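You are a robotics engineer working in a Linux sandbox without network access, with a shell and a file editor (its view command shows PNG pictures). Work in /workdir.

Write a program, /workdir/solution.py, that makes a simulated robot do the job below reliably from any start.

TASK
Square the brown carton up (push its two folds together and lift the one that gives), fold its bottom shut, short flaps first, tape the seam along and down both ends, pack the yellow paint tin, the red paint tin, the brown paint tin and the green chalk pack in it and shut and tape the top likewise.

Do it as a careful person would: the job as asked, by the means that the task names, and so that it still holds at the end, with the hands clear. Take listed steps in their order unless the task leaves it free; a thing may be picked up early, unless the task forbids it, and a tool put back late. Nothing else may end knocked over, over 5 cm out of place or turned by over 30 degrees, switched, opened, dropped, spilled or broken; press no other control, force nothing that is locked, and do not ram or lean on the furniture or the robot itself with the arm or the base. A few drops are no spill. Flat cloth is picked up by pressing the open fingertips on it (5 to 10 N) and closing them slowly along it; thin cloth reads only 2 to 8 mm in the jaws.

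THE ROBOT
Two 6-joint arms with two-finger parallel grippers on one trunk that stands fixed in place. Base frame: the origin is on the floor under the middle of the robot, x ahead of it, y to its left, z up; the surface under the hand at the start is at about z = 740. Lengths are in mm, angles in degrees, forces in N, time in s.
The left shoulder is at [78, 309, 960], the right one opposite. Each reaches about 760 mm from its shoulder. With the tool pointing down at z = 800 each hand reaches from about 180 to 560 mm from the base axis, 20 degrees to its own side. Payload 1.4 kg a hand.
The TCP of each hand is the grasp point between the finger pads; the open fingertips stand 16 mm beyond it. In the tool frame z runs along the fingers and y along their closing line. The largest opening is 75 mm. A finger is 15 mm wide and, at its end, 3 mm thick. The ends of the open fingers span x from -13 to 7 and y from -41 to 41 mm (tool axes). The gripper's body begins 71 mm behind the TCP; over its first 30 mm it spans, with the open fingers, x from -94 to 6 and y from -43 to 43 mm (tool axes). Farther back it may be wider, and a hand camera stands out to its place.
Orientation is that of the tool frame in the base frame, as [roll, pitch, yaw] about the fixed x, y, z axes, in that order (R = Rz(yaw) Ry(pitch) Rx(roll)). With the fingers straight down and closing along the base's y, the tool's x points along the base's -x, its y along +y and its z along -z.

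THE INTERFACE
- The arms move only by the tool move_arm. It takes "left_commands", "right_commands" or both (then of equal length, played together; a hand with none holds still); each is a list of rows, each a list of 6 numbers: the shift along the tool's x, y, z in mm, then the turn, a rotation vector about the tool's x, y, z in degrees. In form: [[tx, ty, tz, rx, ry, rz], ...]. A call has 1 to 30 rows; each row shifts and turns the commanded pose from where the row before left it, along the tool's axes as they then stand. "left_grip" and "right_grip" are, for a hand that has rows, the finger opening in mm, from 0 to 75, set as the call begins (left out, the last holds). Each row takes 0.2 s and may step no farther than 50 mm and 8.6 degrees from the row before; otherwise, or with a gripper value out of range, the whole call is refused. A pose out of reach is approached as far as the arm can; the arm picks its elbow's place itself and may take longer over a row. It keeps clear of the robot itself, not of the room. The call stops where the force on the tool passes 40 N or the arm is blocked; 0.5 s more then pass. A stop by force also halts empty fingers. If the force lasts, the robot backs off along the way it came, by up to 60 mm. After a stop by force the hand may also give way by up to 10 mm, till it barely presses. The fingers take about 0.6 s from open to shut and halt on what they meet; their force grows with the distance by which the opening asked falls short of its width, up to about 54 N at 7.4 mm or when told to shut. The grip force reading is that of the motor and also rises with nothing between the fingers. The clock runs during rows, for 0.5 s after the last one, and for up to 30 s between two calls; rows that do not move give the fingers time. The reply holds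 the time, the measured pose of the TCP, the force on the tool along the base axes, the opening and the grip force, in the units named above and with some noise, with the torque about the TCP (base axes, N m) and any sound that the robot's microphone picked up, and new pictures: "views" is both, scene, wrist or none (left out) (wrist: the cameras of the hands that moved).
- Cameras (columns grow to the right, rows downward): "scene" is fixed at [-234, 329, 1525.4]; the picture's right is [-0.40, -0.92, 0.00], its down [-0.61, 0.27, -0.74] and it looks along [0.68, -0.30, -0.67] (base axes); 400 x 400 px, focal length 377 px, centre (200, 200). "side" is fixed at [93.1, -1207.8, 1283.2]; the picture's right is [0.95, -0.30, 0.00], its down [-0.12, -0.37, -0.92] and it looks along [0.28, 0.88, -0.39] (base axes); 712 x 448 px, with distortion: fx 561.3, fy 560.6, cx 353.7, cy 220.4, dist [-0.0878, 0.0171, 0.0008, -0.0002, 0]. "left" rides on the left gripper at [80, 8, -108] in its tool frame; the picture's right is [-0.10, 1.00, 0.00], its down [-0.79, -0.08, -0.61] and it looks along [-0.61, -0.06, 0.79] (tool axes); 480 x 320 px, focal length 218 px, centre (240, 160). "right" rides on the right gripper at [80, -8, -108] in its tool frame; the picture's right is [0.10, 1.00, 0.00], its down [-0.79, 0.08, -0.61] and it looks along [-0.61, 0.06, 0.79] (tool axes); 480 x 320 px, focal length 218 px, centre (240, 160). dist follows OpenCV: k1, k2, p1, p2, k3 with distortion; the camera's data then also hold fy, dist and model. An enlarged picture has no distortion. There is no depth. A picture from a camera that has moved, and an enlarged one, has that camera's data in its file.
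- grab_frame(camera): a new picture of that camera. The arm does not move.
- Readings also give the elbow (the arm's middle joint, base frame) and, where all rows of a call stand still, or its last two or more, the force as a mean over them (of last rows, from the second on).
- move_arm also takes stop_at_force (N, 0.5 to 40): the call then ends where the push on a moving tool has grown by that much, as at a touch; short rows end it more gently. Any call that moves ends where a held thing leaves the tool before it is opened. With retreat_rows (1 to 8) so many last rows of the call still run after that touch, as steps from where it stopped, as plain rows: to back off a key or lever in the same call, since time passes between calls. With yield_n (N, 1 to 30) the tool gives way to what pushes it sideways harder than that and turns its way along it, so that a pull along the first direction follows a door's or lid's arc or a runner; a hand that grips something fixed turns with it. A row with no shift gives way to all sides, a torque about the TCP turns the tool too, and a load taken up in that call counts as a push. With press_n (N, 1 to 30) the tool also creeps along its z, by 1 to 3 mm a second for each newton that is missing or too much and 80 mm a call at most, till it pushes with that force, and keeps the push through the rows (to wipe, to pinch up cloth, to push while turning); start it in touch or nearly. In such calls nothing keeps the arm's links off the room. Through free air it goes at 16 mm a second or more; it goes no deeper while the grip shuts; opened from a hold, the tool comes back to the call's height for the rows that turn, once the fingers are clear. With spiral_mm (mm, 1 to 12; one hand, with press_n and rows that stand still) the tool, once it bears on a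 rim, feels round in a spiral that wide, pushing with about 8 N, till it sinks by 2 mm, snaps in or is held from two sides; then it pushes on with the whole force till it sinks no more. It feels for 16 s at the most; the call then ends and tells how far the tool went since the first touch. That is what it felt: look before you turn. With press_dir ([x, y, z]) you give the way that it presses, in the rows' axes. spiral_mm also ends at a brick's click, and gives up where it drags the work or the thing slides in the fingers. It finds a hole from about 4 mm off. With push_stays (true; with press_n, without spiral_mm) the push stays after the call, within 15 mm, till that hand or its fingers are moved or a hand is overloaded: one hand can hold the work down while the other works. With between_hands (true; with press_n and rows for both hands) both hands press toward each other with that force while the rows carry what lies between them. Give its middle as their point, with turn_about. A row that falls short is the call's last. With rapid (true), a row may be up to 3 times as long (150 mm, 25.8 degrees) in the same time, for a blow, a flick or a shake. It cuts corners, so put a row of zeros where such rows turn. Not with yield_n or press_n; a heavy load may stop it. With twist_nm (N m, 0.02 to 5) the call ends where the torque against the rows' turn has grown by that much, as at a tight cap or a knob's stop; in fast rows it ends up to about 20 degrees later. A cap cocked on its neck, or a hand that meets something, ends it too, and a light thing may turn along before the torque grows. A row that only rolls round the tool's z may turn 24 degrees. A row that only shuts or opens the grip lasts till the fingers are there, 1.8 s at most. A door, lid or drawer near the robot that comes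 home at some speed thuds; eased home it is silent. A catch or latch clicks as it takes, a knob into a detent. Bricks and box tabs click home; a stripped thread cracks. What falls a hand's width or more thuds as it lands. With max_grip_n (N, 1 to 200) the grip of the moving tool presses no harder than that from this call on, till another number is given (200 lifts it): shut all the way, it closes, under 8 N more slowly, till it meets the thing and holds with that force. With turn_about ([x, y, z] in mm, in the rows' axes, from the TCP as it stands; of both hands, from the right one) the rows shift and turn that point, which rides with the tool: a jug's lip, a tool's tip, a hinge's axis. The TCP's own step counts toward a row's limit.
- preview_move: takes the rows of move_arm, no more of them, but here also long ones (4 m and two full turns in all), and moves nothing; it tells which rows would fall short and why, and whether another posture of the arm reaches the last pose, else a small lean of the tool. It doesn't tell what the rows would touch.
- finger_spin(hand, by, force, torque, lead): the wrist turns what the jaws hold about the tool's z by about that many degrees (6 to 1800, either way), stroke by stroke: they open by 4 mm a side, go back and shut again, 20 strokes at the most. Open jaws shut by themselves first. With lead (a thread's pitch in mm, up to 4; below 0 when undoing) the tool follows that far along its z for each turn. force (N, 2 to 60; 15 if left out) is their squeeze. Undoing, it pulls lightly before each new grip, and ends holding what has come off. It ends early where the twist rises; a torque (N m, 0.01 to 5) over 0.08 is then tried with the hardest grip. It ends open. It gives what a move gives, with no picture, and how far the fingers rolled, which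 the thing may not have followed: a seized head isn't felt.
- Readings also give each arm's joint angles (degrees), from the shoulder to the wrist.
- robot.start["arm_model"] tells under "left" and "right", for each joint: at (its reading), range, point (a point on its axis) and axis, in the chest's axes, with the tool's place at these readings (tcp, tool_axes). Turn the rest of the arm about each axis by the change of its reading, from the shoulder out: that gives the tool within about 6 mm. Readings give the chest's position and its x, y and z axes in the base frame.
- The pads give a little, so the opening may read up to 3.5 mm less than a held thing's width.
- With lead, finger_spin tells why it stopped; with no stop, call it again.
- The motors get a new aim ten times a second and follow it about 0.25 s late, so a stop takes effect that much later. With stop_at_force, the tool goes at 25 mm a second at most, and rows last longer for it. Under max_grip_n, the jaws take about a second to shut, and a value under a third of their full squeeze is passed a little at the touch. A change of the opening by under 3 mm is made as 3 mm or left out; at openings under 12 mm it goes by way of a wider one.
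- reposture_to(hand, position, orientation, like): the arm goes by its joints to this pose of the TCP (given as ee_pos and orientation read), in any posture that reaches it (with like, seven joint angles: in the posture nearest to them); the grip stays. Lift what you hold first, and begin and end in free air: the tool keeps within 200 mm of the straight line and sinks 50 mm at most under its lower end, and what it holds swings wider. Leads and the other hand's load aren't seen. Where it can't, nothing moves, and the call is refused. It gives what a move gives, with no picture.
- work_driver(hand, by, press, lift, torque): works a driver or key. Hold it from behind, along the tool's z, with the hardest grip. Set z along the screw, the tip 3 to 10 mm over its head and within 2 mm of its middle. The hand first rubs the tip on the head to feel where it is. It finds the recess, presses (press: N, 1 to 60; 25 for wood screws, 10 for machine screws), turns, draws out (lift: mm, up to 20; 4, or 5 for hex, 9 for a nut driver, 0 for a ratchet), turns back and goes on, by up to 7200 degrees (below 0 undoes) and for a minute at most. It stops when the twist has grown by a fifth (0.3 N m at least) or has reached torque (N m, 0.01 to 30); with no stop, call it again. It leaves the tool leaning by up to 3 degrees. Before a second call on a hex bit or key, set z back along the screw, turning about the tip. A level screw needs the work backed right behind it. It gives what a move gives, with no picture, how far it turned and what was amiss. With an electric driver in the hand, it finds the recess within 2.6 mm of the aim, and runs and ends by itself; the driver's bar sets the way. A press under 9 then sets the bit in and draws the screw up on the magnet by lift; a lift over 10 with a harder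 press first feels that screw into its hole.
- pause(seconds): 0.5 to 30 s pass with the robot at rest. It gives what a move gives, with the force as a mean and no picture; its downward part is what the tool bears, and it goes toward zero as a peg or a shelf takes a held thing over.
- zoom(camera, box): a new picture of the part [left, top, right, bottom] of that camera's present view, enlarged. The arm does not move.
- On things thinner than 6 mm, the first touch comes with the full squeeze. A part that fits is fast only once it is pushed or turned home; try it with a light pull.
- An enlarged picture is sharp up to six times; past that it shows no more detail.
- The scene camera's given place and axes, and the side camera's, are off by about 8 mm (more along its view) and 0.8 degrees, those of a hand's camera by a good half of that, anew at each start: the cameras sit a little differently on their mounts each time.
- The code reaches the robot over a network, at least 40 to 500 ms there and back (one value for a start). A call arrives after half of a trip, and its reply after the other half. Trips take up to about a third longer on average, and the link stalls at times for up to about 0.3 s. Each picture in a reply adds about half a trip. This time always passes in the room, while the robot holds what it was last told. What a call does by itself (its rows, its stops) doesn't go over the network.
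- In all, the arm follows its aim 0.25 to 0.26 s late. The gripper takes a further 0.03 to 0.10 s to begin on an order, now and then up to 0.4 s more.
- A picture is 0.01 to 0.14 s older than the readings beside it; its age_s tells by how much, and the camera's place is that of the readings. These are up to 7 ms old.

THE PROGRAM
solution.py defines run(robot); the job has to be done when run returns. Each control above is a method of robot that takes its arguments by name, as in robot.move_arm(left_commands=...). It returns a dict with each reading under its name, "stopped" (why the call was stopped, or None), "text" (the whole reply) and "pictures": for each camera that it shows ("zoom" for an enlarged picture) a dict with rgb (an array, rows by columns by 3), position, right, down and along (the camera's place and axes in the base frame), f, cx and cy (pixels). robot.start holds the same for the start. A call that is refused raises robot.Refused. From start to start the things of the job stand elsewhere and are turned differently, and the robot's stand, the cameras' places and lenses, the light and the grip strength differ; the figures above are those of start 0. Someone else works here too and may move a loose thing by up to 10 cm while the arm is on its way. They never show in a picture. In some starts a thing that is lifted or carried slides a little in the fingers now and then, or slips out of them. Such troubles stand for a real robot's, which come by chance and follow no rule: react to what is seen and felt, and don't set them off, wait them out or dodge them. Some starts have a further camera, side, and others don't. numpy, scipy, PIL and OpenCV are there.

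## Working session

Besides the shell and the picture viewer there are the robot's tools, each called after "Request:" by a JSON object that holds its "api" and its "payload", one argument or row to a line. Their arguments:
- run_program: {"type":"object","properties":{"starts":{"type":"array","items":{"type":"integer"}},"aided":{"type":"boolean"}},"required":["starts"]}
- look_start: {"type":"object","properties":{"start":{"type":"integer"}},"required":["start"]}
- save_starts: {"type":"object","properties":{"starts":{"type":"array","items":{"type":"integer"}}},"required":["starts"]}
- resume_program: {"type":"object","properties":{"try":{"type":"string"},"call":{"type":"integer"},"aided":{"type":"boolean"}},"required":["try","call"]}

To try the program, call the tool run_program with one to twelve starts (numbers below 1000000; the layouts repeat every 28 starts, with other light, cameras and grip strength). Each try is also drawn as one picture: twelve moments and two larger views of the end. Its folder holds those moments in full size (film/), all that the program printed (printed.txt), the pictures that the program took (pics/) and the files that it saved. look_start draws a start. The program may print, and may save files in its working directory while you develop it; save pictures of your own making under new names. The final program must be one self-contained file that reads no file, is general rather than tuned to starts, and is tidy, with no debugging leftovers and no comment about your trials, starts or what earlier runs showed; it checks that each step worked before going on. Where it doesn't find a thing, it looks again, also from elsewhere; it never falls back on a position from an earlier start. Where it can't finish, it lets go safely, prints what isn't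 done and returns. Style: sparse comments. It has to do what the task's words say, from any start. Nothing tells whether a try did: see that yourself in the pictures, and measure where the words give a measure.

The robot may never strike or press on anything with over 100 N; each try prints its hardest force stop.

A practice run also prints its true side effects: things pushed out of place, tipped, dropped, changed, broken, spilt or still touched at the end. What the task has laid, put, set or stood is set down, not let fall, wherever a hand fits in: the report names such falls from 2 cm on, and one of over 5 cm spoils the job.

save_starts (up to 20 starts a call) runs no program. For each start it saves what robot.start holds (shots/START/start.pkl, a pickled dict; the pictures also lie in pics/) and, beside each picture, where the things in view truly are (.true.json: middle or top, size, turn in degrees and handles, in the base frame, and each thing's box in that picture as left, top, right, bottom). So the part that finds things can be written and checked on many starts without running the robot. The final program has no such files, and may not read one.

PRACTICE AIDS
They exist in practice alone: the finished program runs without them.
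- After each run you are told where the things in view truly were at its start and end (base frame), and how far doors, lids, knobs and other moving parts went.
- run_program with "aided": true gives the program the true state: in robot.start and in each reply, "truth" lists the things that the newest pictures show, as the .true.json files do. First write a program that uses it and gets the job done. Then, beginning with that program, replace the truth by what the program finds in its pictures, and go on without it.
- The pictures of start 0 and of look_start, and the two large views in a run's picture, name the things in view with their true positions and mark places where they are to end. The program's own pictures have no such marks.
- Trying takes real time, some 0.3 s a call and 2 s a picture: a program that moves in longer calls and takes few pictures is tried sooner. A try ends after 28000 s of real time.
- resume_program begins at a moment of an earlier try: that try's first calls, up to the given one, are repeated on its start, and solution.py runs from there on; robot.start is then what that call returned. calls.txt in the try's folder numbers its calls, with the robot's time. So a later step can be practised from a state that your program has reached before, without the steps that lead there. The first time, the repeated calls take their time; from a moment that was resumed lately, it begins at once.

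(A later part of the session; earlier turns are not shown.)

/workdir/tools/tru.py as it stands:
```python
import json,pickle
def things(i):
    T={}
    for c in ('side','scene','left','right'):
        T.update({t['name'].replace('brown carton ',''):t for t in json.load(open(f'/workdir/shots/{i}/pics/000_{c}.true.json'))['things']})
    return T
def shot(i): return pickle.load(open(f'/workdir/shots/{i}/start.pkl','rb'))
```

```bash
cd /workdir && nproc && sed -n 1,60p tools/mock.py && (time timeout 500 python3 tools/mock.py station 15 0 3 14 22 2>&1 | tail -40)
```

```text
2
import sys,pickle,time,traceback; sys.path.insert(0,'/workdir/tools')
from tru import shot
exec(compile(''.join(open(f'/workdir/src/{f}.py').read() for f in ('10_base','20_sight','30_poses','40_job','50_steps')),'all.py','exec'))
np.set_printoptions(precision=0,suppress=True,linewidth=200)
L=pickle.load(open('/workdir/scratch/layouts.pkl','rb'))
NEAR=[170,230,240,385,230,220,230,200,240,220,320,240,220,190,310,320,330,175,200,330,215,335,250,300,290,235,235,285]
SHOW=sys.argv[1].split(',')
class R:
    n=0; start=shot(0); Refused=KeyError
class M(Job):
    def report(s,w,*a,**k):
        if SHOW==['low'] and (w=='station' and a[2]<4 and a[3]>a[2]-2.5 or w=='drag' and a[-1].min()<3 or w=='slide' and a[-1]<4 or w=='rake'): print('  ',s.now,w,*[round(float(x),1) if isinstance(x,(float,np.floating)) else x for x in a])
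        if w in SHOW or SHOW==['all'] and w not in('roll','pinch','packed','short','hinge','inhand','inside'): print('  ',w,*[round(float(x),1) if isinstance(x,(float,np.floating)) else x for x in a])
    def send(s,commands,rest=0,**o):
        s.robot.n+=1
        for h in commands:
            a=s.arms[h]; a.q=a.q_aim; a.width=o.get(h+'_grip',a.width); w=a.__dict__.pop('worst',(99,))
            if w[0]<-0.5: print('   LIMIT',s.now,h,V(*w))
            if a.width==0 and s.want: a.width=s.want
            own=a.balls(a.q)
            for n,b in s.blocks.items():
                if n not in('carton',s.target) and b.gap(own)<0: print('   HIT',s.now,h,n,round(b.gap(own)))
        g=gap_between(*[a.balls(a.q) for a in s.arms.values()])
        if g<0: print('   NEAR',s.now,round(g))
    want=0; target=None
    def lift(s,side,name,grip):
        s.want=20 if name=='gun' else SIZES[name][1]; r=super().lift(side,name,grip); s.want=0; return r
    def pick(s,side,name,choose): s.target=name; return super().pick(side,name,choose)
    def put(s,side,spot): s.report('put',s.grips[side][0],spot); super().put(side,spot)
    def rake(s,name): s.report('rake',name); super().rake(name)
    def snap(s,side):
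        v=View.__new__(View); v.arm=s.arms[side]; v.q=v.arm.q; return v
    def check_pinch(s,side): pass
    def push_folds(s,flat): s.expected=[sheared(flat,85)]
    def glances(s): return []
    def calibrate(s,*a): pass
    def survey(s):
        l=s.l; s.blocks.pop('unseen'); s.note_carton(Carton(*l['flat'])); e=s.edge
        s.table=np.float32([[e,-800],[e,430],[e+700,430],[e+700,-800]])[:,None]
        for n in ('leaflet','gun',*GOODS): s.note(n,l[n])
    def locate(s,name,views=()): pass
    def shows_inside(s,name): s.travel('left', in_slot(s.carton, name, 16, 225), 75); return True
    def still_there(s,side,name): return True
    def look(s):
        g=(s.expected+[s.carton])[0]; s.blocks['carton']=g.block; s.rest(); s.views=[]
        for side,k in SIDE.items():
            if not s.view(side,g.block.pose.p,-45*k): print('   NO VIEW',side,g)
            s.rest(side)
        s.note_carton(g); return g
    def crease_short_flap(s,*a): pass
def tape_shown(views,rim): return [1+(unit(rim.inverse()(v.camera().p)-V(103,0,-20))[0]) for v in views]
def find_grip(v,g,s): return g
Roller.roll=lambda s,d,f,lean=None,left=None:(setattr(s,'heard','rip') or s.bench.move(left,s.pose(d,gun_lean(d) if lean is None else lean,f)),0)[1]
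for i in map(int,sys.argv[3:]):
    j=M(R()); j.l=L[i]; j.edge=NEAR[i]; t=time.time(); print('start',i)
    for k,(name,step) in enumerate(j.steps()[:int(sys.argv[2])]):
        j.now=k
        try: step()
        except Trouble as e: print('   TROUBLE',k,e); break
    print('  calls',j.robot.n,'cpu',round(time.time()-t))
   station long_flaps_room [ 480. -120.  -91.] 6.2 -43.5
   station long_flaps_room [ 480. -120.  -91.] 6.2 6.2
   station long_flaps_room [ 480. -120.  -91.] 6.2 6.2
   station taping_room [490. -60. -28.] 10.0 -235.9
   station taping_room [490. -60. -28.] 10.0 -53.1
   station taping_room [490. -60. -28.] 10.0 10
  calls 601 cpu 21
start 22
   station squaring_room [ 440. -120.  -90.] 10.0 5.5
   station squaring_room [ 440. -120.  -90.] 10.0 5.5
   station standing_room [390.   0. -90.] 10.0 -35.7
   station short_flaps_room [405.   0. -90.] 10.0 10
   station short_flaps_room [405.   0. -90.] 10.0 10
   station long_flaps_room [ 480. -120.  -85.] 10.0 -1.4
   station long_flaps_room [ 480. -120.  -85.] 10.0 10
   station long_flaps_room [ 480. -120.  -85.] 10.0 10
   station taping_room [460. -60. -28.] 10.0 -226.5
   station taping_room [460. -60. -28.] 10.0 -28.0
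   station taping_room [460. -60. -28.] 10.0 10
   station turning_room [415. -90. -96.] 9.6 -242.2
   station turning_room [415. -90. -96.] 9.6 -112.8
   station turning_room [415. -90. -96.] 9.6 9.6
   station turning_room [415. -90. -96.] 9.6 9.6
   station turning_room [415. -90. -96.] 9.6 9.6
   station turning_room [415. -90. -96.] 9.6 9.6
   station packing_room [400.  10. -42.] 10.0 -62.3
   station packing_room [400.  10. -42.] 10.0 10
   station packing_room [400.  10. -42.] 10.0 10
   station packing_room [400.  10. -42.] 10.0 10
   station packing_room [400.  10. -42.] 10.0 10
   station short_flaps_room [420.  30. -96.] 10.0 -99.3
   station short_flaps_room [420.  30. -96.] 10.0 10
   station short_flaps_room [420.  30. -96.] 10.0 10
   station long_flaps_room [ 480. -120.  -91.] 6.2 -43.5
   station long_flaps_room [ 480. -120.  -91.] 6.2 6.2
   station long_flaps_room [ 480. -120.  -91.] 6.2 6.2
   station taping_room [490. -60. -28.] 10.0 -235.9
   station taping_room [490. -60. -28.] 10.0 -53.1
   station taping_room [490. -60. -28.] 10.0 10
  calls 582 cpu 23
real	2m5.637s
user	2m5.503s
sys	0m0.042s
```

```bash
cd /workdir && cp solution.py scratch/final_v2.py && rm -rf scratch/src_v2 && cp -r src scratch/src_v2
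```

```text
(no output)
```

Request:
{"api": "run_program", "payload": {
  "starts": [124,125,126,127,128,129,130,131,132,133,134,135],
  "aided": false
}}

```text
start 124: the program ran to its end; ended at 2148 s after 1143 calls; force stops 0; side effects: none; picture: runs/124_start124/film.png
truly, at the start (base frame, mm): brown carton middle [392.0, -131.0, 742.0], turned -75.0 degrees; yellow paint tin middle [470.0, 42.0, 759.0], turned -58.0 degrees; brown carton inside top [348.0, -143.0, 813.0], turned -75.0 degrees; red paint tin middle [591.0, 39.0, 759.0], turned -122.0 degrees; brown paint tin middle [303.0, 66.0, 759.0], turned -123.0 degrees; green chalk pack middle [304.0, 265.0, 753.0], turned -140.0 degrees; brown carton left bottom flap middle [304.0, -123.0, 748.0], turned to 0.0 degrees (shut 90.0, open 0.0); brown carton front bottom flap middle [308.0, -153.0, 742.0], turned to 0.0 degrees (shut 90.0, open 0.0); brown carton left wall middle [384.0, -102.0, 748.0], turned to 2.0 degrees (shut 90.0, open 0.0); brown carton back bottom flap middle [343.0, -288.0, 751.0], turned to 0.0 degrees (shut 90.0, open 0.0); brown carton left top flap middle [464.0, -81.0, 748.0], turned to 0.0 degrees (shut 90.0, open 0.0); brown carton back wall middle [427.0, -267.0, 751.0], turned to 178.0 degrees (shut 90.0, open 0.0); brown carton front top flap middle [475.0, -110.0, 742.0], turned to 0.0 degrees (shut 90.0, open 0.0); brown carton right bottom flap middle [355.0, -317.0, 744.0], turned to -0.0 degrees (shut 90.0, open 0.0); brown carton right wall middle [435.0, -296.0, 744.0], turned to 2.0 degrees (shut 90.0, open 0.0); brown carton back top flap middle [510.0, -245.0, 751.0], turned to 0.0 degrees (shut 90.0, open 0.0)
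truly, at the end (base frame, mm): brown carton middle [525.0, -1.0, 792.0], turned -33.0 degrees; yellow paint tin middle [499.0, -117.0, 766.0], turned 32.0 degrees; brown carton inside top [485.0, -61.0, 748.0], turned -33.0 degrees; red paint tin middle [478.0, -8.0, 766.0], turned 172.0 degrees; brown paint tin middle [540.0, -50.0, 766.0], turned -158.0 degrees; green chalk pack middle [439.0, -69.0, 760.0], turned -123.0 degrees; red tape gun middle [450.0, -534.0, 769.0], turned -7.0 degrees; brown carton back wall middle [452.0, -124.0, 792.0], turned to 92.8 degrees (shut 90.0, open 0.0); brown carton back top flap middle [471.0, -94.0, 843.0], turned to 90.1 degrees (shut 90.0, open 0.0); brown carton right top flap middle [543.0, -100.0, 839.0], turned to 90.0 degrees (shut 90.0, open 0.0); brown carton left top flap middle [434.0, -25.0, 839.0], turned to 90.0 degrees (shut 90.0, open 0.0)
truly, parts that move: brown carton left bottom flap turns from 90 (shut) to 0 (open) degrees: 0 at the start, 0 to 136.5 on the way, 89.7 at the end; brown carton front bottom flap turns from 90 (shut) to 0 (open) degrees: 0 at the start, -1.8 to 90.4 on the way, 90 at the end; brown carton left wall turns from 90 (shut) to 0 (open) degrees: 2 at the start, 2 to 135 on the way, 87.2 at the end; brown carton back bottom flap turns from 90 (shut) to 0 (open) degrees: 0 at the start, -18.4 to 90.3 on the way, 90 at the end; brown carton left top flap turns from 90 (shut) to 0 (open) degrees: 0 at the start, 0 to 137.8 on the way, 90 at the end; brown carton back wall turns from 90 (shut) to 0 (open) degrees: 178 at the start, 45 to 178 on the way, 92.8 at the end; brown carton front top flap turns from 90 (shut) to 0 (open) degrees: 0 at the start, -0.5 to 90.3 on the way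, 90.3 at the end; brown carton right bottom flap turns from 90 (shut) to 0 (open) degrees: -0 at the start, -0 to 135.6 on the way, 89.7 at the end
The carton is packed and taped shut.

start 125: the program ran to its end; ended at 1971 s after 1024 calls; force stops 0; side effects: none; picture: runs/124_start125/film.png
truly, at the start (base frame, mm): yellow paint tin middle [542.0, 79.0, 759.0], turned 51.0 degrees; brown carton inside top [359.0, -196.0, 813.0], turned -97.0 degrees; red paint tin middle [265.0, 135.0, 759.0], turned 76.0 degrees; brown paint tin middle [444.0, 207.0, 759.0], turned 149.0 degrees; green chalk pack middle [273.0, -32.0, 753.0], turned -69.0 degrees; brown carton left bottom flap middle [325.0, -162.0, 748.0], turned to 0.0 degrees (shut 90.0, open 0.0); brown carton front bottom flap middle [318.0, -192.0, 742.0], turned to 0.0 degrees (shut 90.0, open 0.0); brown carton left wall middle [407.0, -172.0, 748.0], turned to 2.0 degrees (shut 90.0, open 0.0); brown carton back bottom flap middle [302.0, -331.0, 751.0], turned to 0.0 degrees (shut 90.0, open 0.0); brown carton back wall middle [388.0, -340.0, 751.0], turned to 178.0 degrees (shut 90.0, open 0.0); brown carton right bottom flap middle [302.0, -361.0, 744.0], turned to -0.0 degrees (shut 90.0, open 0.0); brown carton left top flap middle [489.0, -181.0, 748.0], turned to 0.0 degrees (shut 90.0, open 0.0); brown carton front top flap middle [489.0, -211.0, 742.0], turned to 0.0 degrees (shut 90.0, open 0.0); brown carton right wall middle [384.0, -371.0, 744.0], turned to 2.0 degrees (shut 90.0, open 0.0); brown carton back top flap middle [473.0, -350.0, 751.0], turned to 0.0 degrees (shut 90.0, open 0.0); folded painting shirt middle [430.0, 793.0, 771.0], turned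 -89.0 degrees
truly, at the end (base frame, mm): brown carton middle [490.0, 4.0, 792.0], turned -28.0 degrees; yellow paint tin middle [474.0, -117.0, 766.0], turned 170.0 degrees; brown carton inside top [457.0, -59.0, 748.0], turned -28.0 degrees; brown paint tin middle [511.0, -43.0, 766.0], turned -9.0 degrees; green chalk pack middle [414.0, -72.0, 760.0], turned 63.0 degrees; red tape gun middle [404.0, -556.0, 769.0], turned 13.0 degrees; brown carton back wall middle [429.0, -126.0, 792.0], turned to 92.8 degrees (shut 90.0, open 0.0); brown carton back top flap middle [446.0, -94.0, 843.0], turned to 90.1 degrees (shut 90.0, open 0.0); brown carton right top flap middle [517.0, -93.0, 839.0], turned to 90.0 degrees (shut 90.0, open 0.0); brown carton left top flap middle [401.0, -29.0, 839.0], turned to 90.0 degrees (shut 90.0, open 0.0)
truly, parts that move: brown carton left bottom flap turns from 90 (shut) to 0 (open) degrees: 0 at the start, 0 to 150.5 on the way, 89.7 at the end; brown carton front bottom flap turns from 90 (shut) to 0 (open) degrees: 0 at the start, -0.7 to 90.3 on the way, 90 at the end; brown carton left wall turns from 90 (shut) to 0 (open) degrees: 2 at the start, 2 to 135 on the way, 87.2 at the end; brown carton back bottom flap turns from 90 (shut) to 0 (open) degrees: 0 at the start, -18.7 to 90.3 on the way, 90 at the end; brown carton back wall turns from 90 (shut) to 0 (open) degrees: 178 at the start, 45 to 178 on the way, 92.8 at the end; brown carton right bottom flap turns from 90 (shut) to 0 (open) degrees: -0 at the start, -0 to 136.1 on the way, 89.7 at the end; brown carton left top flap turns from 90 (shut) to 0 (open) degrees: 0 at the start, 0 to 137.9 on the way, 90 at the end; brown carton front top flap turns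 from 90 (shut) to 0 (open) degrees: 0 at the start, -0.3 to 90.3 on the way, 90.3 at the end
The carton is packed and taped shut.

start 126: the program ran to its end; ended at 2110 s after 1189 calls; force stops 0; side effects: none; picture: runs/124_start126/film.png
truly, at the start (base frame, mm): yellow paint tin middle [555.0, 319.0, 759.0], turned -62.0 degrees; brown carton inside top [403.0, -92.0, 813.0], turned -68.0 degrees; red paint tin middle [398.0, 211.0, 759.0], turned -160.0 degrees; brown paint tin middle [506.0, 186.0, 759.0], turned -164.0 degrees; green chalk pack middle [656.0, 103.0, 753.0], turned 73.0 degrees; brown carton left bottom flap middle [357.0, -78.0, 748.0], turned to 0.0 degrees (shut 90.0, open 0.0); brown carton front bottom flap middle [365.0, -107.0, 742.0], turned to 0.0 degrees (shut 90.0, open 0.0); brown carton left wall middle [434.0, -47.0, 748.0], turned to 2.0 degrees (shut 90.0, open 0.0); brown carton back bottom flap middle [416.0, -237.0, 751.0], turned to 0.0 degrees (shut 90.0, open 0.0); brown carton left top flap middle [510.0, -17.0, 748.0], turned to 0.0 degrees (shut 90.0, open 0.0); brown carton front top flap middle [525.0, -43.0, 742.0], turned to 0.0 degrees (shut 90.0, open 0.0); brown carton right bottom flap middle [431.0, -264.0, 744.0], turned to -0.0 degrees (shut 90.0, open 0.0); brown carton back wall middle [497.0, -205.0, 751.0], turned to 178.0 degrees (shut 90.0, open 0.0); brown carton right wall middle [508.0, -233.0, 744.0], turned to 2.0 degrees (shut 90.0, open 0.0); brown carton back top flap middle [577.0, -173.0, 751.0], turned to 0.0 degrees (shut 90.0, open 0.0); brown carton right top flap middle [584.0, -203.0, 744.0], turned to -0.0 degrees (shut 90.0, open 0.0)
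truly, at the end (base frame, mm): brown carton middle [523.0, 1.0, 792.0], turned -28.0 degrees; yellow paint tin middle [510.0, -117.0, 766.0], turned 29.0 degrees; brown carton inside top [489.0, -63.0, 748.0], turned -28.0 degrees; red paint tin middle [476.0, -8.0, 766.0], turned 138.0 degrees; brown paint tin middle [546.0, -43.0, 766.0], turned 96.0 degrees; green chalk pack middle [445.0, -76.0, 760.0], turned 63.0 degrees; red tape gun middle [526.0, -477.0, 769.0], turned 8.0 degrees; brown carton back wall middle [462.0, -130.0, 792.0], turned to 92.8 degrees (shut 90.0, open 0.0); brown carton back top flap middle [478.0, -98.0, 843.0], turned to 90.1 degrees (shut 90.0, open 0.0); brown carton left top flap middle [434.0, -33.0, 839.0], turned to 90.0 degrees (shut 90.0, open 0.0); brown carton right top flap middle [550.0, -97.0, 839.0], turned to 90.0 degrees (shut 90.0, open 0.0)
truly, parts that move: brown carton left bottom flap turns from 90 (shut) to 0 (open) degrees: 0 at the start, 0 to 147.8 on the way, 89.7 at the end; brown carton front bottom flap turns from 90 (shut) to 0 (open) degrees: 0 at the start, -1.4 to 90.3 on the way, 90 at the end; brown carton left wall turns from 90 (shut) to 0 (open) degrees: 2 at the start, 2 to 135 on the way, 87.2 at the end; brown carton back bottom flap turns from 90 (shut) to 0 (open) degrees: 0 at the start, -20.3 to 90.3 on the way, 90 at the end; brown carton left top flap turns from 90 (shut) to 0 (open) degrees: 0 at the start, 0 to 137.7 on the way, 90 at the end; brown carton front top flap turns from 90 (shut) to 0 (open) degrees: 0 at the start, -0.2 to 90.3 on the way, 90.3 at the end; brown carton right bottom flap turns from 90 (shut) to 0 (open) degrees: -0 at the start, -0 to 132.4 on the way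, 89.7 at the end; brown carton back wall turns from 90 (shut) to 0 (open) degrees: 178 at the start, 45 to 178 on the way, 92.8 at the end
The carton is packed and taped shut.

start 127: the program ran to its end; ended at 1942 s after 1120 calls; force stops 0; side effects: none; picture: runs/124_start127/film.png
truly, at the start (base frame, mm): brown carton middle [522.0, -98.0, 742.0], turned -106.0 degrees; yellow paint tin middle [654.0, 166.0, 759.0], turned -15.0 degrees; brown carton inside top [479.0, -86.0, 813.0], turned -106.0 degrees; red paint tin middle [504.0, 137.0, 759.0], turned 4.0 degrees; brown paint tin middle [751.0, 244.0, 759.0], turned -104.0 degrees; green chalk pack middle [408.0, 116.0, 753.0], turned 134.0 degrees; brown carton back bottom flap middle [400.0, -209.0, 751.0], turned to 0.0 degrees (shut 90.0, open 0.0); brown carton right bottom flap middle [396.0, -239.0, 744.0], turned to -0.0 degrees (shut 90.0, open 0.0); brown carton front bottom flap middle [439.0, -74.0, 742.0], turned to 0.0 degrees (shut 90.0, open 0.0); brown carton left bottom flap middle [451.0, -47.0, 748.0], turned to 0.0 degrees (shut 90.0, open 0.0); brown carton back wall middle [483.0, -233.0, 751.0], turned to 178.0 degrees (shut 90.0, open 0.0); brown carton right wall middle [475.0, -262.0, 744.0], turned to 2.0 degrees (shut 90.0, open 0.0); brown carton left wall middle [530.0, -69.0, 748.0], turned to 2.0 degrees (shut 90.0, open 0.0); brown carton back top flap middle [566.0, -257.0, 751.0], turned to 0.0 degrees (shut 90.0, open 0.0); brown carton right top flap middle [554.0, -285.0, 744.0], turned to -0.0 degrees (shut 90.0, open 0.0); brown carton front top flap middle [605.0, -122.0, 742.0], turned to 0.0 degrees (shut 90.0, open 0.0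)
truly, at the end (base frame, mm): brown carton middle [531.0, 4.0, 792.0], turned -28.0 degrees; yellow paint tin middle [515.0, -116.0, 766.0], turned 99.0 degrees; brown carton inside top [497.0, -59.0, 748.0], turned -28.0 degrees; red paint tin middle [485.0, -9.0, 766.0], turned -93.0 degrees; brown paint tin middle [551.0, -45.0, 766.0], turned -177.0 degrees; green chalk pack middle [451.0, -70.0, 760.0], turned 63.0 degrees; brown carton back wall middle [468.0, -125.0, 792.0], turned to 92.6 degrees (shut 90.0, open 0.0); brown carton back top flap middle [485.0, -94.0, 843.0], turned to 90.1 degrees (shut 90.0, open 0.0); red tape gun middle [572.0, -492.0, 769.0], turned 1.0 degrees; brown carton left top flap middle [442.0, -28.0, 839.0], turned to 90.0 degrees (shut 90.0, open 0.0); brown carton right top flap middle [557.0, -93.0, 839.0], turned to 90.0 degrees (shut 90.0, open 0.0)
truly, parts that move: brown carton back bottom flap turns from 90 (shut) to 0 (open) degrees: 0 at the start, -17.9 to 90.3 on the way, 90 at the end; brown carton right bottom flap turns from 90 (shut) to 0 (open) degrees: -0 at the start, -0 to 126.5 on the way, 89.7 at the end; brown carton front bottom flap turns from 90 (shut) to 0 (open) degrees: 0 at the start, -1.6 to 90.3 on the way, 90 at the end; brown carton left bottom flap turns from 90 (shut) to 0 (open) degrees: 0 at the start, 0 to 146.4 on the way, 89.7 at the end; brown carton back wall turns from 90 (shut) to 0 (open) degrees: 178 at the start, 45 to 178 on the way, 92.6 at the end; brown carton right wall turns from 90 (shut) to 0 (open) degrees: 2 at the start, 2 to 135 on the way, 87.4 at the end; brown carton left wall turns from 90 (shut) to 0 (open) degrees: 2 at the start, 2 to 135 on the way, 87.4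 at the end; brown carton back top flap turns from 90 (shut) to 0 (open) degrees: 0 at the start, -1.2 to 90.3 on the way, 90.1 at the end
The carton is packed and taped shut.

start 128: the program ran to its end; ended at 2274 s after 1126 calls; force stops 0; side effects: none; picture: runs/124_start128/film.png
truly, at the start (base frame, mm): brown carton middle [509.0, -181.0, 742.0], turned -76.0 degrees; yellow paint tin middle [616.0, 27.0, 759.0], turned -165.0 degrees; brown carton inside top [466.0, -192.0, 813.0], turned -76.0 degrees; red paint tin middle [412.0, -1.0, 759.0], turned -94.0 degrees; brown paint tin middle [636.0, 148.0, 759.0], turned 147.0 degrees; green chalk pack middle [424.0, 99.0, 753.0], turned 3.0 degrees; brown carton left bottom flap middle [422.0, -171.0, 748.0], turned to 0.0 degrees (shut 90.0, open 0.0); brown carton front bottom flap middle [426.0, -202.0, 742.0], turned to 0.0 degrees (shut 90.0, open 0.0); brown carton left wall middle [502.0, -152.0, 748.0], turned to 2.0 degrees (shut 90.0, open 0.0); brown carton back bottom flap middle [459.0, -337.0, 751.0], turned to 0.0 degrees (shut 90.0, open 0.0); brown carton right bottom flap middle [470.0, -366.0, 744.0], turned to -0.0 degrees (shut 90.0, open 0.0); brown carton back wall middle [543.0, -317.0, 751.0], turned to 178.0 degrees (shut 90.0, open 0.0); brown carton left top flap middle [582.0, -132.0, 748.0], turned to 0.0 degrees (shut 90.0, open 0.0); brown carton front top flap middle [593.0, -160.0, 742.0], turned to 0.0 degrees (shut 90.0, open 0.0); brown carton right wall middle [550.0, -346.0, 744.0], turned to 2.0 degrees (shut 90.0, open 0.0); brown carton back top flap middle [627.0, -296.0, 751.0], turned to 0.0 degrees (shut 90.0, open 0.0)
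truly, at the end (base frame, mm): brown carton middle [518.0, 9.0, 792.0], turned -25.0 degrees; yellow paint tin middle [510.0, -110.0, 766.0], turned -44.0 degrees; brown carton inside top [487.0, -56.0, 748.0], turned -25.0 degrees; red paint tin middle [472.0, -4.0, 766.0], turned -148.0 degrees; brown paint tin middle [542.0, -35.0, 766.0], turned 100.0 degrees; green chalk pack middle [445.0, -71.0, 760.0], turned 65.0 degrees; red tape gun middle [524.0, -567.0, 769.0], turned 37.0 degrees; brown carton back wall middle [462.0, -123.0, 792.0], turned to 92.8 degrees (shut 90.0, open 0.0); brown carton back top flap middle [477.0, -91.0, 843.0], turned to 90.1 degrees (shut 90.0, open 0.0); brown carton left top flap middle [431.0, -27.0, 839.0], turned to 89.9 degrees (shut 90.0, open 0.0); brown carton right top flap middle [549.0, -87.0, 839.0], turned to 89.9 degrees (shut 90.0, open 0.0)
truly, parts that move: brown carton left bottom flap turns from 90 (shut) to 0 (open) degrees: 0 at the start, 0 to 135.2 on the way, 89.7 at the end; brown carton front bottom flap turns from 90 (shut) to 0 (open) degrees: 0 at the start, -1.2 to 90.4 on the way, 90 at the end; brown carton left wall turns from 90 (shut) to 0 (open) degrees: 2 at the start, 2 to 135 on the way, 87.2 at the end; brown carton back bottom flap turns from 90 (shut) to 0 (open) degrees: 0 at the start, -19.9 to 90.3 on the way, 90 at the end; brown carton right bottom flap turns from 90 (shut) to 0 (open) degrees: -0 at the start, -0 to 135.6 on the way, 89.7 at the end; brown carton back wall turns from 90 (shut) to 0 (open) degrees: 178 at the start, 45 to 178 on the way, 92.8 at the end; brown carton left top flap turns from 90 (shut) to 0 (open) degrees: 0 at the start, 0 to 137.8 on the way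, 89.9 at the end; brown carton front top flap turns from 90 (shut) to 0 (open) degrees: 0 at the start, -0.1 to 90.3 on the way, 90.2 at the end
The carton is packed and taped shut.

start 129: the program ran to its end; ended at 2094 s after 1103 calls; force stops 0; side effects: none; picture: runs/124_start129/film.png
truly, at the start (base frame, mm): brown carton middle [299.0, -123.0, 742.0], turned -78.0 degrees; yellow paint tin middle [255.0, 219.0, 759.0], turned -130.0 degrees; brown carton inside top [255.0, -132.0, 813.0], turned -78.0 degrees; red paint tin middle [466.0, 113.0, 759.0], turned -176.0 degrees; brown paint tin middle [476.0, 261.0, 759.0], turned 17.0 degrees; green chalk pack middle [320.0, 54.0, 753.0], turned -169.0 degrees; brown carton left wall middle [293.0, -93.0, 748.0], turned to 2.0 degrees (shut 90.0, open 0.0); brown carton left top flap middle [373.0, -76.0, 748.0], turned to 0.0 degrees (shut 90.0, open 0.0); brown carton front top flap middle [383.0, -105.0, 742.0], turned to 0.0 degrees (shut 90.0, open 0.0); brown carton left bottom flap middle [212.0, -111.0, 748.0], turned to 0.0 degrees (shut 90.0, open 0.0); brown carton front bottom flap middle [214.0, -141.0, 742.0], turned to 0.0 degrees (shut 90.0, open 0.0); brown carton back wall middle [328.0, -260.0, 751.0], turned to 178.0 degrees (shut 90.0, open 0.0); brown carton back top flap middle [412.0, -242.0, 751.0], turned to 0.0 degrees (shut 90.0, open 0.0); brown carton back bottom flap middle [244.0, -278.0, 751.0], turned to 0.0 degrees (shut 90.0, open 0.0)
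truly, at the end (base frame, mm): brown carton middle [499.0, 6.0, 792.0], turned -32.0 degrees; yellow paint tin middle [474.0, -109.0, 766.0], turned -3.0 degrees; brown carton inside top [460.0, -55.0, 748.0], turned -32.0 degrees; red paint tin middle [454.0, -3.0, 766.0], turned 87.0 degrees; brown paint tin middle [520.0, -43.0, 766.0], turned -48.0 degrees; green chalk pack middle [419.0, -62.0, 760.0], turned 60.0 degrees; red tape gun middle [402.0, -525.0, 769.0], turned 23.0 degrees; brown carton back top flap middle [447.0, -89.0, 843.0], turned to 90.1 degrees (shut 90.0, open 0.0); brown carton back wall middle [428.0, -119.0, 792.0], turned to 92.8 degrees (shut 90.0, open 0.0); brown carton right top flap middle [518.0, -94.0, 839.0], turned to 90.0 degrees (shut 90.0, open 0.0); brown carton left top flap middle [408.0, -20.0, 839.0], turned to 90.0 degrees (shut 90.0, open 0.0)
truly, parts that move: brown carton left wall turns from 90 (shut) to 0 (open) degrees: 2 at the start, 2 to 135 on the way, 87.2 at the end; brown carton left top flap turns from 90 (shut) to 0 (open) degrees: 0 at the start, 0 to 137.9 on the way, 90 at the end; brown carton front top flap turns from 90 (shut) to 0 (open) degrees: 0 at the start, -0.7 to 90.3 on the way, 90.3 at the end; brown carton left bottom flap turns from 90 (shut) to 0 (open) degrees: 0 at the start, 0 to 139.6 on the way, 89.7 at the end; brown carton front bottom flap turns from 90 (shut) to 0 (open) degrees: 0 at the start, -0.7 to 90.3 on the way, 90 at the end; brown carton back wall turns from 90 (shut) to 0 (open) degrees: 178 at the start, 45 to 178 on the way, 92.8 at the end; brown carton back top flap turns from 90 (shut) to 0 (open) degrees: 0 at the start, -0.5 to 90.3 on the way, 90.1 at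 the end; brown carton back bottom flap turns from 90 (shut) to 0 (open) degrees: 0 at the start, -18.9 to 90.3 on the way, 90 at the end
The carton is packed and taped shut.

start 130: the program ran to its end; ended at 2149 s after 1108 calls; force stops 0; side effects: none; picture: runs/124_start130/film.png
truly, at the start (base frame, mm): brown carton middle [344.0, -132.0, 742.0], turned -95.0 degrees; yellow paint tin middle [515.0, 28.0, 759.0], turned 136.0 degrees; brown carton inside top [299.0, -129.0, 813.0], turned -95.0 degrees; red paint tin middle [524.0, 180.0, 759.0], turned 123.0 degrees; brown paint tin middle [359.0, 157.0, 759.0], turned 54.0 degrees; green chalk pack middle [254.0, 94.0, 753.0], turned 123.0 degrees; brown carton left wall middle [346.0, -102.0, 748.0], turned to 2.0 degrees (shut 90.0, open 0.0); brown carton left bottom flap middle [264.0, -96.0, 748.0], turned to 0.0 degrees (shut 90.0, open 0.0); brown carton front bottom flap middle [258.0, -125.0, 742.0], turned to 0.0 degrees (shut 90.0, open 0.0); brown carton left top flap middle [428.0, -109.0, 748.0], turned to 0.0 degrees (shut 90.0, open 0.0); brown carton front top flap middle [430.0, -139.0, 742.0], turned to 0.0 degrees (shut 90.0, open 0.0); brown carton back wall middle [332.0, -272.0, 751.0], turned to 178.0 degrees (shut 90.0, open 0.0); brown carton back bottom flap middle [246.0, -265.0, 751.0], turned to 0.0 degrees (shut 90.0, open 0.0); brown carton right wall middle [330.0, -302.0, 744.0], turned to 2.0 degrees (shut 90.0, open 0.0); brown carton right bottom flap middle [248.0, -295.0, 744.0], turned to -0.0 degrees (shut 90.0, open 0.0); brown carton back top flap middle [418.0, -279.0, 751.0], turned to 0.0 degrees (shut 90.0, open 0.0)
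truly, at the end (base frame, mm): brown carton middle [491.0, 7.0, 792.0], turned -29.0 degrees; yellow paint tin middle [473.0, -112.0, 766.0], turned 173.0 degrees; brown carton inside top [456.0, -56.0, 748.0], turned -29.0 degrees; red paint tin middle [447.0, -4.0, 766.0], turned 69.0 degrees; brown paint tin middle [512.0, -40.0, 766.0], turned -44.0 degrees; green chalk pack middle [414.0, -68.0, 760.0], turned -119.0 degrees; red tape gun middle [400.0, -508.0, 769.0], turned 10.0 degrees; brown carton back wall middle [428.0, -123.0, 792.0], turned to 92.8 degrees (shut 90.0, open 0.0); brown carton back top flap middle [445.0, -91.0, 843.0], turned to 90.1 degrees (shut 90.0, open 0.0); brown carton left top flap middle [402.0, -25.0, 839.0], turned to 90.0 degrees (shut 90.0, open 0.0)
truly, parts that move: brown carton left wall turns from 90 (shut) to 0 (open) degrees: 2 at the start, 2 to 135 on the way, 87.2 at the end; brown carton left bottom flap turns from 90 (shut) to 0 (open) degrees: 0 at the start, 0 to 140.7 on the way, 89.7 at the end; brown carton front bottom flap turns from 90 (shut) to 0 (open) degrees: 0 at the start, -0.8 to 90.3 on the way, 90 at the end; brown carton left top flap turns from 90 (shut) to 0 (open) degrees: 0 at the start, 0 to 137.9 on the way, 90 at the end; brown carton front top flap turns from 90 (shut) to 0 (open) degrees: 0 at the start, -0.9 to 90.3 on the way, 90.3 at the end; brown carton back wall turns from 90 (shut) to 0 (open) degrees: 178 at the start, 45 to 178 on the way, 92.8 at the end; brown carton back bottom flap turns from 90 (shut) to 0 (open) degrees: 0 at the start, -19.9 to 90.3 on the way, 90 at the end; brown carton right wall turns from 90 (shut) to 0 (open) degrees: 2 at the start, 2 to 135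 on the way, 87.2 at the end
The carton is packed and taped shut.

start 131: the program ran to its end; ended at 1428 s after 716 calls; force stops 0; side effects: carton front top is still touched; picture: runs/124_start131/film.png
truly, at the start (base frame, mm): yellow paint tin middle [579.0, 183.0, 759.0], turned 48.0 degrees; brown carton inside top [455.0, -48.0, 813.0], turned -88.0 degrees; red paint tin middle [663.0, 174.0, 759.0], turned -99.0 degrees; brown paint tin middle [476.0, 119.0, 759.0], turned 180.0 degrees; green chalk pack middle [417.0, 236.0, 753.0], turned -93.0 degrees; brown carton front bottom flap middle [413.0, -50.0, 742.0], turned to 0.0 degrees (shut 90.0, open 0.0); brown carton left bottom flap middle [415.0, -20.0, 748.0], turned to 0.0 degrees (shut 90.0, open 0.0); brown carton back bottom flap middle [419.0, -190.0, 751.0], turned to 0.0 degrees (shut 90.0, open 0.0); brown carton right bottom flap middle [424.0, -220.0, 744.0], turned to -0.0 degrees (shut 90.0, open 0.0); brown carton left wall middle [498.0, -16.0, 748.0], turned to 2.0 degrees (shut 90.0, open 0.0); brown carton back wall middle [505.0, -186.0, 751.0], turned to 178.0 degrees (shut 90.0, open 0.0); brown carton right wall middle [506.0, -216.0, 744.0], turned to 2.0 degrees (shut 90.0, open 0.0); brown carton left top flap middle [580.0, -13.0, 748.0], turned to 0.0 degrees (shut 90.0, open 0.0); brown carton front top flap middle [585.0, -43.0, 742.0], turned to 0.0 degrees (shut 90.0, open 0.0); brown carton back top flap middle [591.0, -182.0, 751.0], turned to 0.0 degrees (shut 90.0, open 0.0); brown carton right top flap middle [589.0, -213.0, 744.0], turned to -0.0 degrees (shut 90.0, open 0.0)
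truly, at the end (base frame, mm): brown carton middle [265.0, -19.0, 870.0], turned -90.0 degrees; yellow paint tin middle [444.0, 368.0, 759.0], turned 61.0 degrees; brown carton inside top [340.0, -19.0, 830.0], turned -90.0 degrees; red paint tin middle [390.0, 288.0, 759.0], turned -57.0 degrees; brown paint tin middle [405.0, 447.0, 759.0], turned -156.0 degrees; green chalk pack middle [506.0, 449.0, 753.0], turned -55.0 degrees; brown carton right wall middle [301.0, -125.0, 808.0], turned to 87.2 degrees (shut 90.0, open 0.0); brown carton right bottom flap middle [343.0, -89.0, 830.0], turned to 89.6 degrees (shut 90.0, open 0.0); brown carton right top flap middle [230.0, -125.0, 767.0], turned to -0.0 degrees (shut 90.0, open 0.0); brown carton left wall middle [301.0, 79.0, 808.0], turned to 87.2 degrees (shut 90.0, open 0.0); brown carton front bottom flap middle [327.0, -19.0, 865.0], turned to 89.6 degrees (shut 90.0, open 0.0); brown carton left bottom flap middle [341.0, 43.0, 833.0], turned to 89.7 degrees (shut 90.0, open 0.0); brown carton left top flap middle [230.0, 79.0, 767.0], turned to 0.0 degrees (shut 90.0, open 0.0); brown carton back bottom flap middle [364.0, -26.0, 803.0], turned to 88.7 degrees (shut 90.0, open 0.0); brown carton front top flap middle [191.0, -19.0, 827.0], turned to 1.2 degrees (shut 90.0, open 0.0); red tape gun middle [625.0, -418.0, 769.0], turned -9.0 degrees
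truly, parts that move: brown carton front bottom flap turns from 90 (shut) to 0 (open) degrees: 0 at the start, -1.4 to 90.3 on the way, 89.6 at the end; brown carton left bottom flap turns from 90 (shut) to 0 (open) degrees: 0 at the start, 0 to 148.4 on the way, 89.7 at the end; brown carton back bottom flap turns from 90 (shut) to 0 (open) degrees: 0 at the start, -18.5 to 90.3 on the way, 88.7 at the end; brown carton right bottom flap turns from 90 (shut) to 0 (open) degrees: -0 at the start, -0 to 132.5 on the way, 89.6 at the end; brown carton left wall turns from 90 (shut) to 0 (open) degrees: 2 at the start, 2 to 135 on the way, 87.2 at the end; brown carton back wall turns from 90 (shut) to 0 (open) degrees: 178 at the start, 45 to 178 on the way, 92.8 at the end; brown carton right wall turns from 90 (shut) to 0 (open) degrees: 2 at the start, 2 to 135 on the way, 87.2 at the end; brown carton left top flap turns from 90 (shut) to 0 (open) degrees: 0 at the start, 0 to 0 on the way, 0 at the end
Stopped: the carton is not to be made out. Not done: turn the carton over; pack the yellow paint tin; pack the red paint tin; pack the brown paint tin; pack the green chalk pack; fold the top's short flaps; fold the top's long flaps; tape the top.

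start 132: the program ran to its end; ended at 1895 s after 1097 calls; force stops 0; side effects: none; picture: runs/124_start132/film.png
truly, at the start (base frame, mm): brown carton middle [429.0, -110.0, 742.0], turned 10.0 degrees; yellow paint tin middle [593.0, 124.0, 759.0], turned -49.0 degrees; brown carton inside top [436.0, -154.0, 813.0], turned 10.0 degrees; red paint tin middle [365.0, 180.0, 759.0], turned -156.0 degrees; brown paint tin middle [584.0, 248.0, 759.0], turned -100.0 degrees; green chalk pack middle [308.0, 79.0, 753.0], turned -107.0 degrees; brown carton left top flap middle [386.0, -34.0, 748.0], turned to 0.0 degrees (shut 90.0, open 0.0); brown carton front top flap middle [415.0, -25.0, 742.0], turned to 0.0 degrees (shut 90.0, open 0.0); brown carton left wall middle [399.0, -115.0, 748.0], turned to 2.0 degrees (shut 90.0, open 0.0); brown carton left bottom flap middle [413.0, -196.0, 748.0], turned to 0.0 degrees (shut 90.0, open 0.0); brown carton front bottom flap middle [443.0, -195.0, 742.0], turned to 0.0 degrees (shut 90.0, open 0.0); brown carton back top flap middle [553.0, -2.0, 751.0], turned to 0.0 degrees (shut 90.0, open 0.0); brown carton right top flap middle [583.0, 0.0, 744.0], turned to -0.0 degrees (shut 90.0, open 0.0); brown carton back wall middle [567.0, -87.0, 751.0], turned to 178.0 degrees (shut 90.0, open 0.0); brown carton back bottom flap middle [581.0, -172.0, 751.0], turned to 0.0 degrees (shut 90.0, open 0.0)
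truly, at the end (base frame, mm): brown carton middle [525.0, 1.0, 792.0], turned -28.0 degrees; yellow paint tin middle [510.0, -118.0, 766.0], turned 26.0 degrees; brown carton inside top [492.0, -62.0, 748.0], turned -28.0 degrees; red paint tin middle [480.0, -13.0, 766.0], turned 108.0 degrees; brown paint tin middle [545.0, -47.0, 766.0], turned 93.0 degrees; green chalk pack middle [448.0, -75.0, 760.0], turned 62.0 degrees; red tape gun middle [432.0, -537.0, 769.0], turned 20.0 degrees; brown carton back wall middle [464.0, -129.0, 792.0], turned to 92.8 degrees (shut 90.0, open 0.0); brown carton back top flap middle [481.0, -97.0, 843.0], turned to 90.2 degrees (shut 90.0, open 0.0); brown carton left top flap middle [437.0, -31.0, 839.0], turned to 90.0 degrees (shut 90.0, open 0.0); brown carton right top flap middle [552.0, -96.0, 839.0], turned to 90.0 degrees (shut 90.0, open 0.0)
truly, parts that move: brown carton left top flap turns from 90 (shut) to 0 (open) degrees: 0 at the start, 0 to 137.7 on the way, 90 at the end; brown carton front top flap turns from 90 (shut) to 0 (open) degrees: 0 at the start, -1 to 90.3 on the way, 90.3 at the end; brown carton left wall turns from 90 (shut) to 0 (open) degrees: 2 at the start, 2 to 135 on the way, 87.2 at the end; brown carton left bottom flap turns from 90 (shut) to 0 (open) degrees: 0 at the start, 0 to 137.6 on the way, 89.7 at the end; brown carton front bottom flap turns from 90 (shut) to 0 (open) degrees: 0 at the start, -1 to 90.3 on the way, 90 at the end; brown carton back top flap turns from 90 (shut) to 0 (open) degrees: 0 at the start, -1 to 90.4 on the way, 90.2 at the end; brown carton right top flap turns from 90 (shut) to 0 (open) degrees: -0 at the start, -0 to 137.8 on the way, 90 at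 the end; brown carton back wall turns from 90 (shut) to 0 (open) degrees: 178 at the start, 45 to 178 on the way, 92.8 at the end
The carton is packed and taped shut.

start 133: the program ran to its end; ended at 2010 s after 1126 calls; force stops 0; side effects: none; picture: runs/124_start133/film.png
truly, at the start (base frame, mm): brown carton middle [471.0, -133.0, 742.0], turned -54.0 degrees; yellow paint tin middle [691.0, 28.0, 759.0], turned 111.0 degrees; brown carton inside top [435.0, -159.0, 813.0], turned -54.0 degrees; red paint tin middle [446.0, 88.0, 759.0], turned -7.0 degrees; brown paint tin middle [544.0, 158.0, 759.0], turned 18.0 degrees; green chalk pack middle [543.0, 246.0, 753.0], turned -28.0 degrees; brown carton left bottom flap middle [386.0, -157.0, 748.0], turned to 0.0 degrees (shut 90.0, open 0.0); brown carton front bottom flap middle [401.0, -184.0, 742.0], turned to 0.0 degrees (shut 90.0, open 0.0); brown carton left wall middle [453.0, -108.0, 748.0], turned to 2.0 degrees (shut 90.0, open 0.0); brown carton back bottom flap middle [483.0, -297.0, 751.0], turned to 0.0 degrees (shut 90.0, open 0.0); brown carton left top flap middle [520.0, -60.0, 748.0], turned to 0.0 degrees (shut 90.0, open 0.0); brown carton back wall middle [553.0, -246.0, 751.0], turned to 178.0 degrees (shut 90.0, open 0.0); brown carton front top flap middle [540.0, -82.0, 742.0], turned to 0.0 degrees (shut 90.0, open 0.0); brown carton right bottom flap middle [504.0, -319.0, 744.0], turned to -0.0 degrees (shut 90.0, open 0.0); brown carton right wall middle [571.0, -270.0, 744.0], turned to 2.0 degrees (shut 90.0, open 0.0); brown carton back top flap middle [623.0, -195.0, 751.0], turned to 0.0 degrees (shut 90.0, open 0.0)
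truly, at the end (base frame, mm): brown carton middle [534.0, 4.0, 792.0], turned -27.0 degrees; yellow paint tin middle [519.0, -114.0, 766.0], turned 167.0 degrees; brown carton inside top [502.0, -60.0, 748.0], turned -27.0 degrees; red paint tin middle [489.0, -7.0, 766.0], turned -54.0 degrees; brown paint tin middle [557.0, -42.0, 766.0], turned -52.0 degrees; green chalk pack middle [457.0, -73.0, 760.0], turned 64.0 degrees; red tape gun middle [579.0, -447.0, 769.0], turned 6.0 degrees; brown carton back wall middle [475.0, -127.0, 792.0], turned to 92.8 degrees (shut 90.0, open 0.0); brown carton back top flap middle [491.0, -95.0, 843.0], turned to 90.2 degrees (shut 90.0, open 0.0); brown carton left top flap middle [446.0, -30.0, 839.0], turned to 90.0 degrees (shut 90.0, open 0.0); brown carton right top flap middle [563.0, -93.0, 839.0], turned to 90.0 degrees (shut 90.0, open 0.0)
truly, parts that move: brown carton left bottom flap turns from 90 (shut) to 0 (open) degrees: 0 at the start, 0 to 137.9 on the way, 89.7 at the end; brown carton front bottom flap turns from 90 (shut) to 0 (open) degrees: 0 at the start, -1.3 to 90.4 on the way, 90 at the end; brown carton left wall turns from 90 (shut) to 0 (open) degrees: 2 at the start, 2 to 135 on the way, 87.2 at the end; brown carton back bottom flap turns from 90 (shut) to 0 (open) degrees: 0 at the start, -18.9 to 90.3 on the way, 90 at the end; brown carton left top flap turns from 90 (shut) to 0 (open) degrees: 0 at the start, 0 to 137.8 on the way, 90 at the end; brown carton back wall turns from 90 (shut) to 0 (open) degrees: 178 at the start, 45 to 178 on the way, 92.8 at the end; brown carton front top flap turns from 90 (shut) to 0 (open) degrees: 0 at the start, -0.4 to 90.3 on the way, 90.3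 at the end; brown carton right bottom flap turns from 90 (shut) to 0 (open) degrees: -0 at the start, -0 to 134.3 on the way, 89.7 at the end
The carton is packed and taped shut.

start 134: the program ran to its end; ended at 1983 s after 1106 calls; force stops 0; side effects: none; picture: runs/124_start134/film.png
truly, at the start (base frame, mm): brown carton middle [431.0, -86.0, 742.0], turned -89.0 degrees; yellow paint tin middle [446.0, 144.0, 759.0], turned 32.0 degrees; brown carton inside top [387.0, -87.0, 813.0], turned -89.0 degrees; red paint tin middle [575.0, 233.0, 759.0], turned -71.0 degrees; brown paint tin middle [301.0, 122.0, 759.0], turned 94.0 degrees; green chalk pack middle [640.0, 99.0, 753.0], turned -87.0 degrees; brown carton left bottom flap middle [348.0, -58.0, 748.0], turned to 0.0 degrees (shut 90.0, open 0.0); brown carton front bottom flap middle [345.0, -88.0, 742.0], turned to 0.0 degrees (shut 90.0, open 0.0); brown carton left wall middle [431.0, -56.0, 748.0], turned to 2.0 degrees (shut 90.0, open 0.0); brown carton back bottom flap middle [348.0, -228.0, 751.0], turned to 0.0 degrees (shut 90.0, open 0.0); brown carton back wall middle [434.0, -226.0, 751.0], turned to 178.0 degrees (shut 90.0, open 0.0); brown carton right bottom flap middle [352.0, -258.0, 744.0], turned to -0.0 degrees (shut 90.0, open 0.0); brown carton left top flap middle [513.0, -55.0, 748.0], turned to 0.0 degrees (shut 90.0, open 0.0); brown carton front top flap middle [518.0, -85.0, 742.0], turned to 0.0 degrees (shut 90.0, open 0.0); brown carton right wall middle [435.0, -256.0, 744.0], turned to 2.0 degrees (shut 90.0, open 0.0); brown carton back top flap middle [520.0, -224.0, 751.0], turned to 0.0 degrees (shut 90.0, open 0.0)
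truly, at the end (base frame, mm): brown carton middle [527.0, 2.0, 792.0], turned -33.0 degrees; yellow paint tin middle [501.0, -115.0, 766.0], turned 111.0 degrees; brown carton inside top [488.0, -58.0, 748.0], turned -33.0 degrees; red paint tin middle [490.0, -11.0, 766.0], turned -131.0 degrees; brown paint tin middle [548.0, -49.0, 766.0], turned 41.0 degrees; green chalk pack middle [453.0, -71.0, 759.0], turned 59.0 degrees; red tape gun middle [434.0, -502.0, 769.0], turned -11.0 degrees; brown carton back wall middle [454.0, -122.0, 792.0], turned to 92.8 degrees (shut 90.0, open 0.0); brown carton back top flap middle [473.0, -92.0, 843.0], turned to 90.2 degrees (shut 90.0, open 0.0); brown carton right top flap middle [545.0, -97.0, 839.0], turned to 90.0 degrees (shut 90.0, open 0.0); brown carton left top flap middle [436.0, -22.0, 839.0], turned to 90.0 degrees (shut 90.0, open 0.0)
truly, parts that move: brown carton left bottom flap turns from 90 (shut) to 0 (open) degrees: 0 at the start, 0 to 149 on the way, 89.7 at the end; brown carton front bottom flap turns from 90 (shut) to 0 (open) degrees: 0 at the start, -1.3 to 90.4 on the way, 90 at the end; brown carton left wall turns from 90 (shut) to 0 (open) degrees: 2 at the start, 2 to 135 on the way, 87.2 at the end; brown carton back bottom flap turns from 90 (shut) to 0 (open) degrees: 0 at the start, -19.4 to 90.3 on the way, 90 at the end; brown carton back wall turns from 90 (shut) to 0 (open) degrees: 178 at the start, 45 to 178 on the way, 92.8 at the end; brown carton right bottom flap turns from 90 (shut) to 0 (open) degrees: -0 at the start, -0 to 133.5 on the way, 89.7 at the end; brown carton left top flap turns from 90 (shut) to 0 (open) degrees: 0 at the start, 0 to 155.1 on the way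, 90 at the end; brown carton front top flap turns from 90 (shut) to 0 (open) degrees: 0 at the start, -0.4 to 90.3 on the way, 90.3 at the end
The carton is packed and taped shut.

start 135: the program ran to its end; ended at 1940 s after 1109 calls; force stops 0; side effects: none; picture: runs/124_start135/film.png
truly, at the start (base frame, mm): brown carton middle [453.0, -166.0, 742.0], turned -38.0 degrees; yellow paint tin middle [502.0, 21.0, 759.0], turned -177.0 degrees; brown carton inside top [425.0, -201.0, 813.0], turned -38.0 degrees; red paint tin middle [367.0, 17.0, 759.0], turned 145.0 degrees; brown paint tin middle [456.0, 95.0, 759.0], turned -21.0 degrees; green chalk pack middle [573.0, 146.0, 753.0], turned -127.0 degrees; brown carton left bottom flap middle [378.0, -213.0, 748.0], turned to 0.0 degrees (shut 90.0, open 0.0); brown carton front bottom flap middle [400.0, -234.0, 742.0], turned to 0.0 degrees (shut 90.0, open 0.0); brown carton left wall middle [429.0, -148.0, 748.0], turned to 2.0 degrees (shut 90.0, open 0.0); brown carton left top flap middle [479.0, -82.0, 748.0], turned to 0.0 degrees (shut 90.0, open 0.0); brown carton back bottom flap middle [511.0, -320.0, 751.0], turned to 0.0 degrees (shut 90.0, open 0.0); brown carton front top flap middle [505.0, -98.0, 742.0], turned to 0.0 degrees (shut 90.0, open 0.0); brown carton back wall middle [563.0, -252.0, 751.0], turned to 178.0 degrees (shut 90.0, open 0.0); brown carton back top flap middle [616.0, -183.0, 751.0], turned to 0.0 degrees (shut 90.0, open 0.0); red tape gun middle [539.0, -463.0, 769.0], turned -10.0 degrees
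truly, at the end (base frame, mm): brown carton middle [529.0, 2.0, 792.0], turned -28.0 degrees; yellow paint tin middle [516.0, -114.0, 766.0], turned -84.0 degrees; brown carton inside top [495.0, -61.0, 748.0], turned -28.0 degrees; red paint tin middle [482.0, -9.0, 766.0], turned 112.0 degrees; brown paint tin middle [551.0, -42.0, 766.0], turned -108.0 degrees; green chalk pack middle [450.0, -74.0, 760.0], turned -117.0 degrees; red tape gun middle [539.0, -465.0, 769.0], turned -10.0 degrees; brown carton back wall middle [467.0, -128.0, 792.0], turned to 92.8 degrees (shut 90.0, open 0.0); brown carton back top flap middle [484.0, -96.0, 843.0], turned to 90.2 degrees (shut 90.0, open 0.0); brown carton left top flap middle [441.0, -30.0, 839.0], turned to 89.9 degrees (shut 90.0, open 0.0); brown carton right top flap middle [556.0, -95.0, 839.0], turned to 89.9 degrees (shut 90.0, open 0.0)
truly, parts that move: brown carton left bottom flap turns from 90 (shut) to 0 (open) degrees: 0 at the start, 0 to 140.6 on the way, 89.7 at the end; brown carton front bottom flap turns from 90 (shut) to 0 (open) degrees: 0 at the start, -1.5 to 90.4 on the way, 90 at the end; brown carton left wall turns from 90 (shut) to 0 (open) degrees: 2 at the start, 2 to 135 on the way, 87.2 at the end; brown carton left top flap turns from 90 (shut) to 0 (open) degrees: 0 at the start, 0 to 137.8 on the way, 89.9 at the end; brown carton back bottom flap turns from 90 (shut) to 0 (open) degrees: 0 at the start, -19 to 90.3 on the way, 90 at the end; brown carton front top flap turns from 90 (shut) to 0 (open) degrees: 0 at the start, -0.2 to 90.3 on the way, 90.2 at the end; brown carton back wall turns from 90 (shut) to 0 (open) degrees: 178 at the start, 45 to 178 on the way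, 92.8 at the end; brown carton back top flap turns from 90 (shut) to 0 (open) degrees: 0 at the start, -1 to 90.4 on the way, 90.2 at the end
The carton is packed and taped shut.
```

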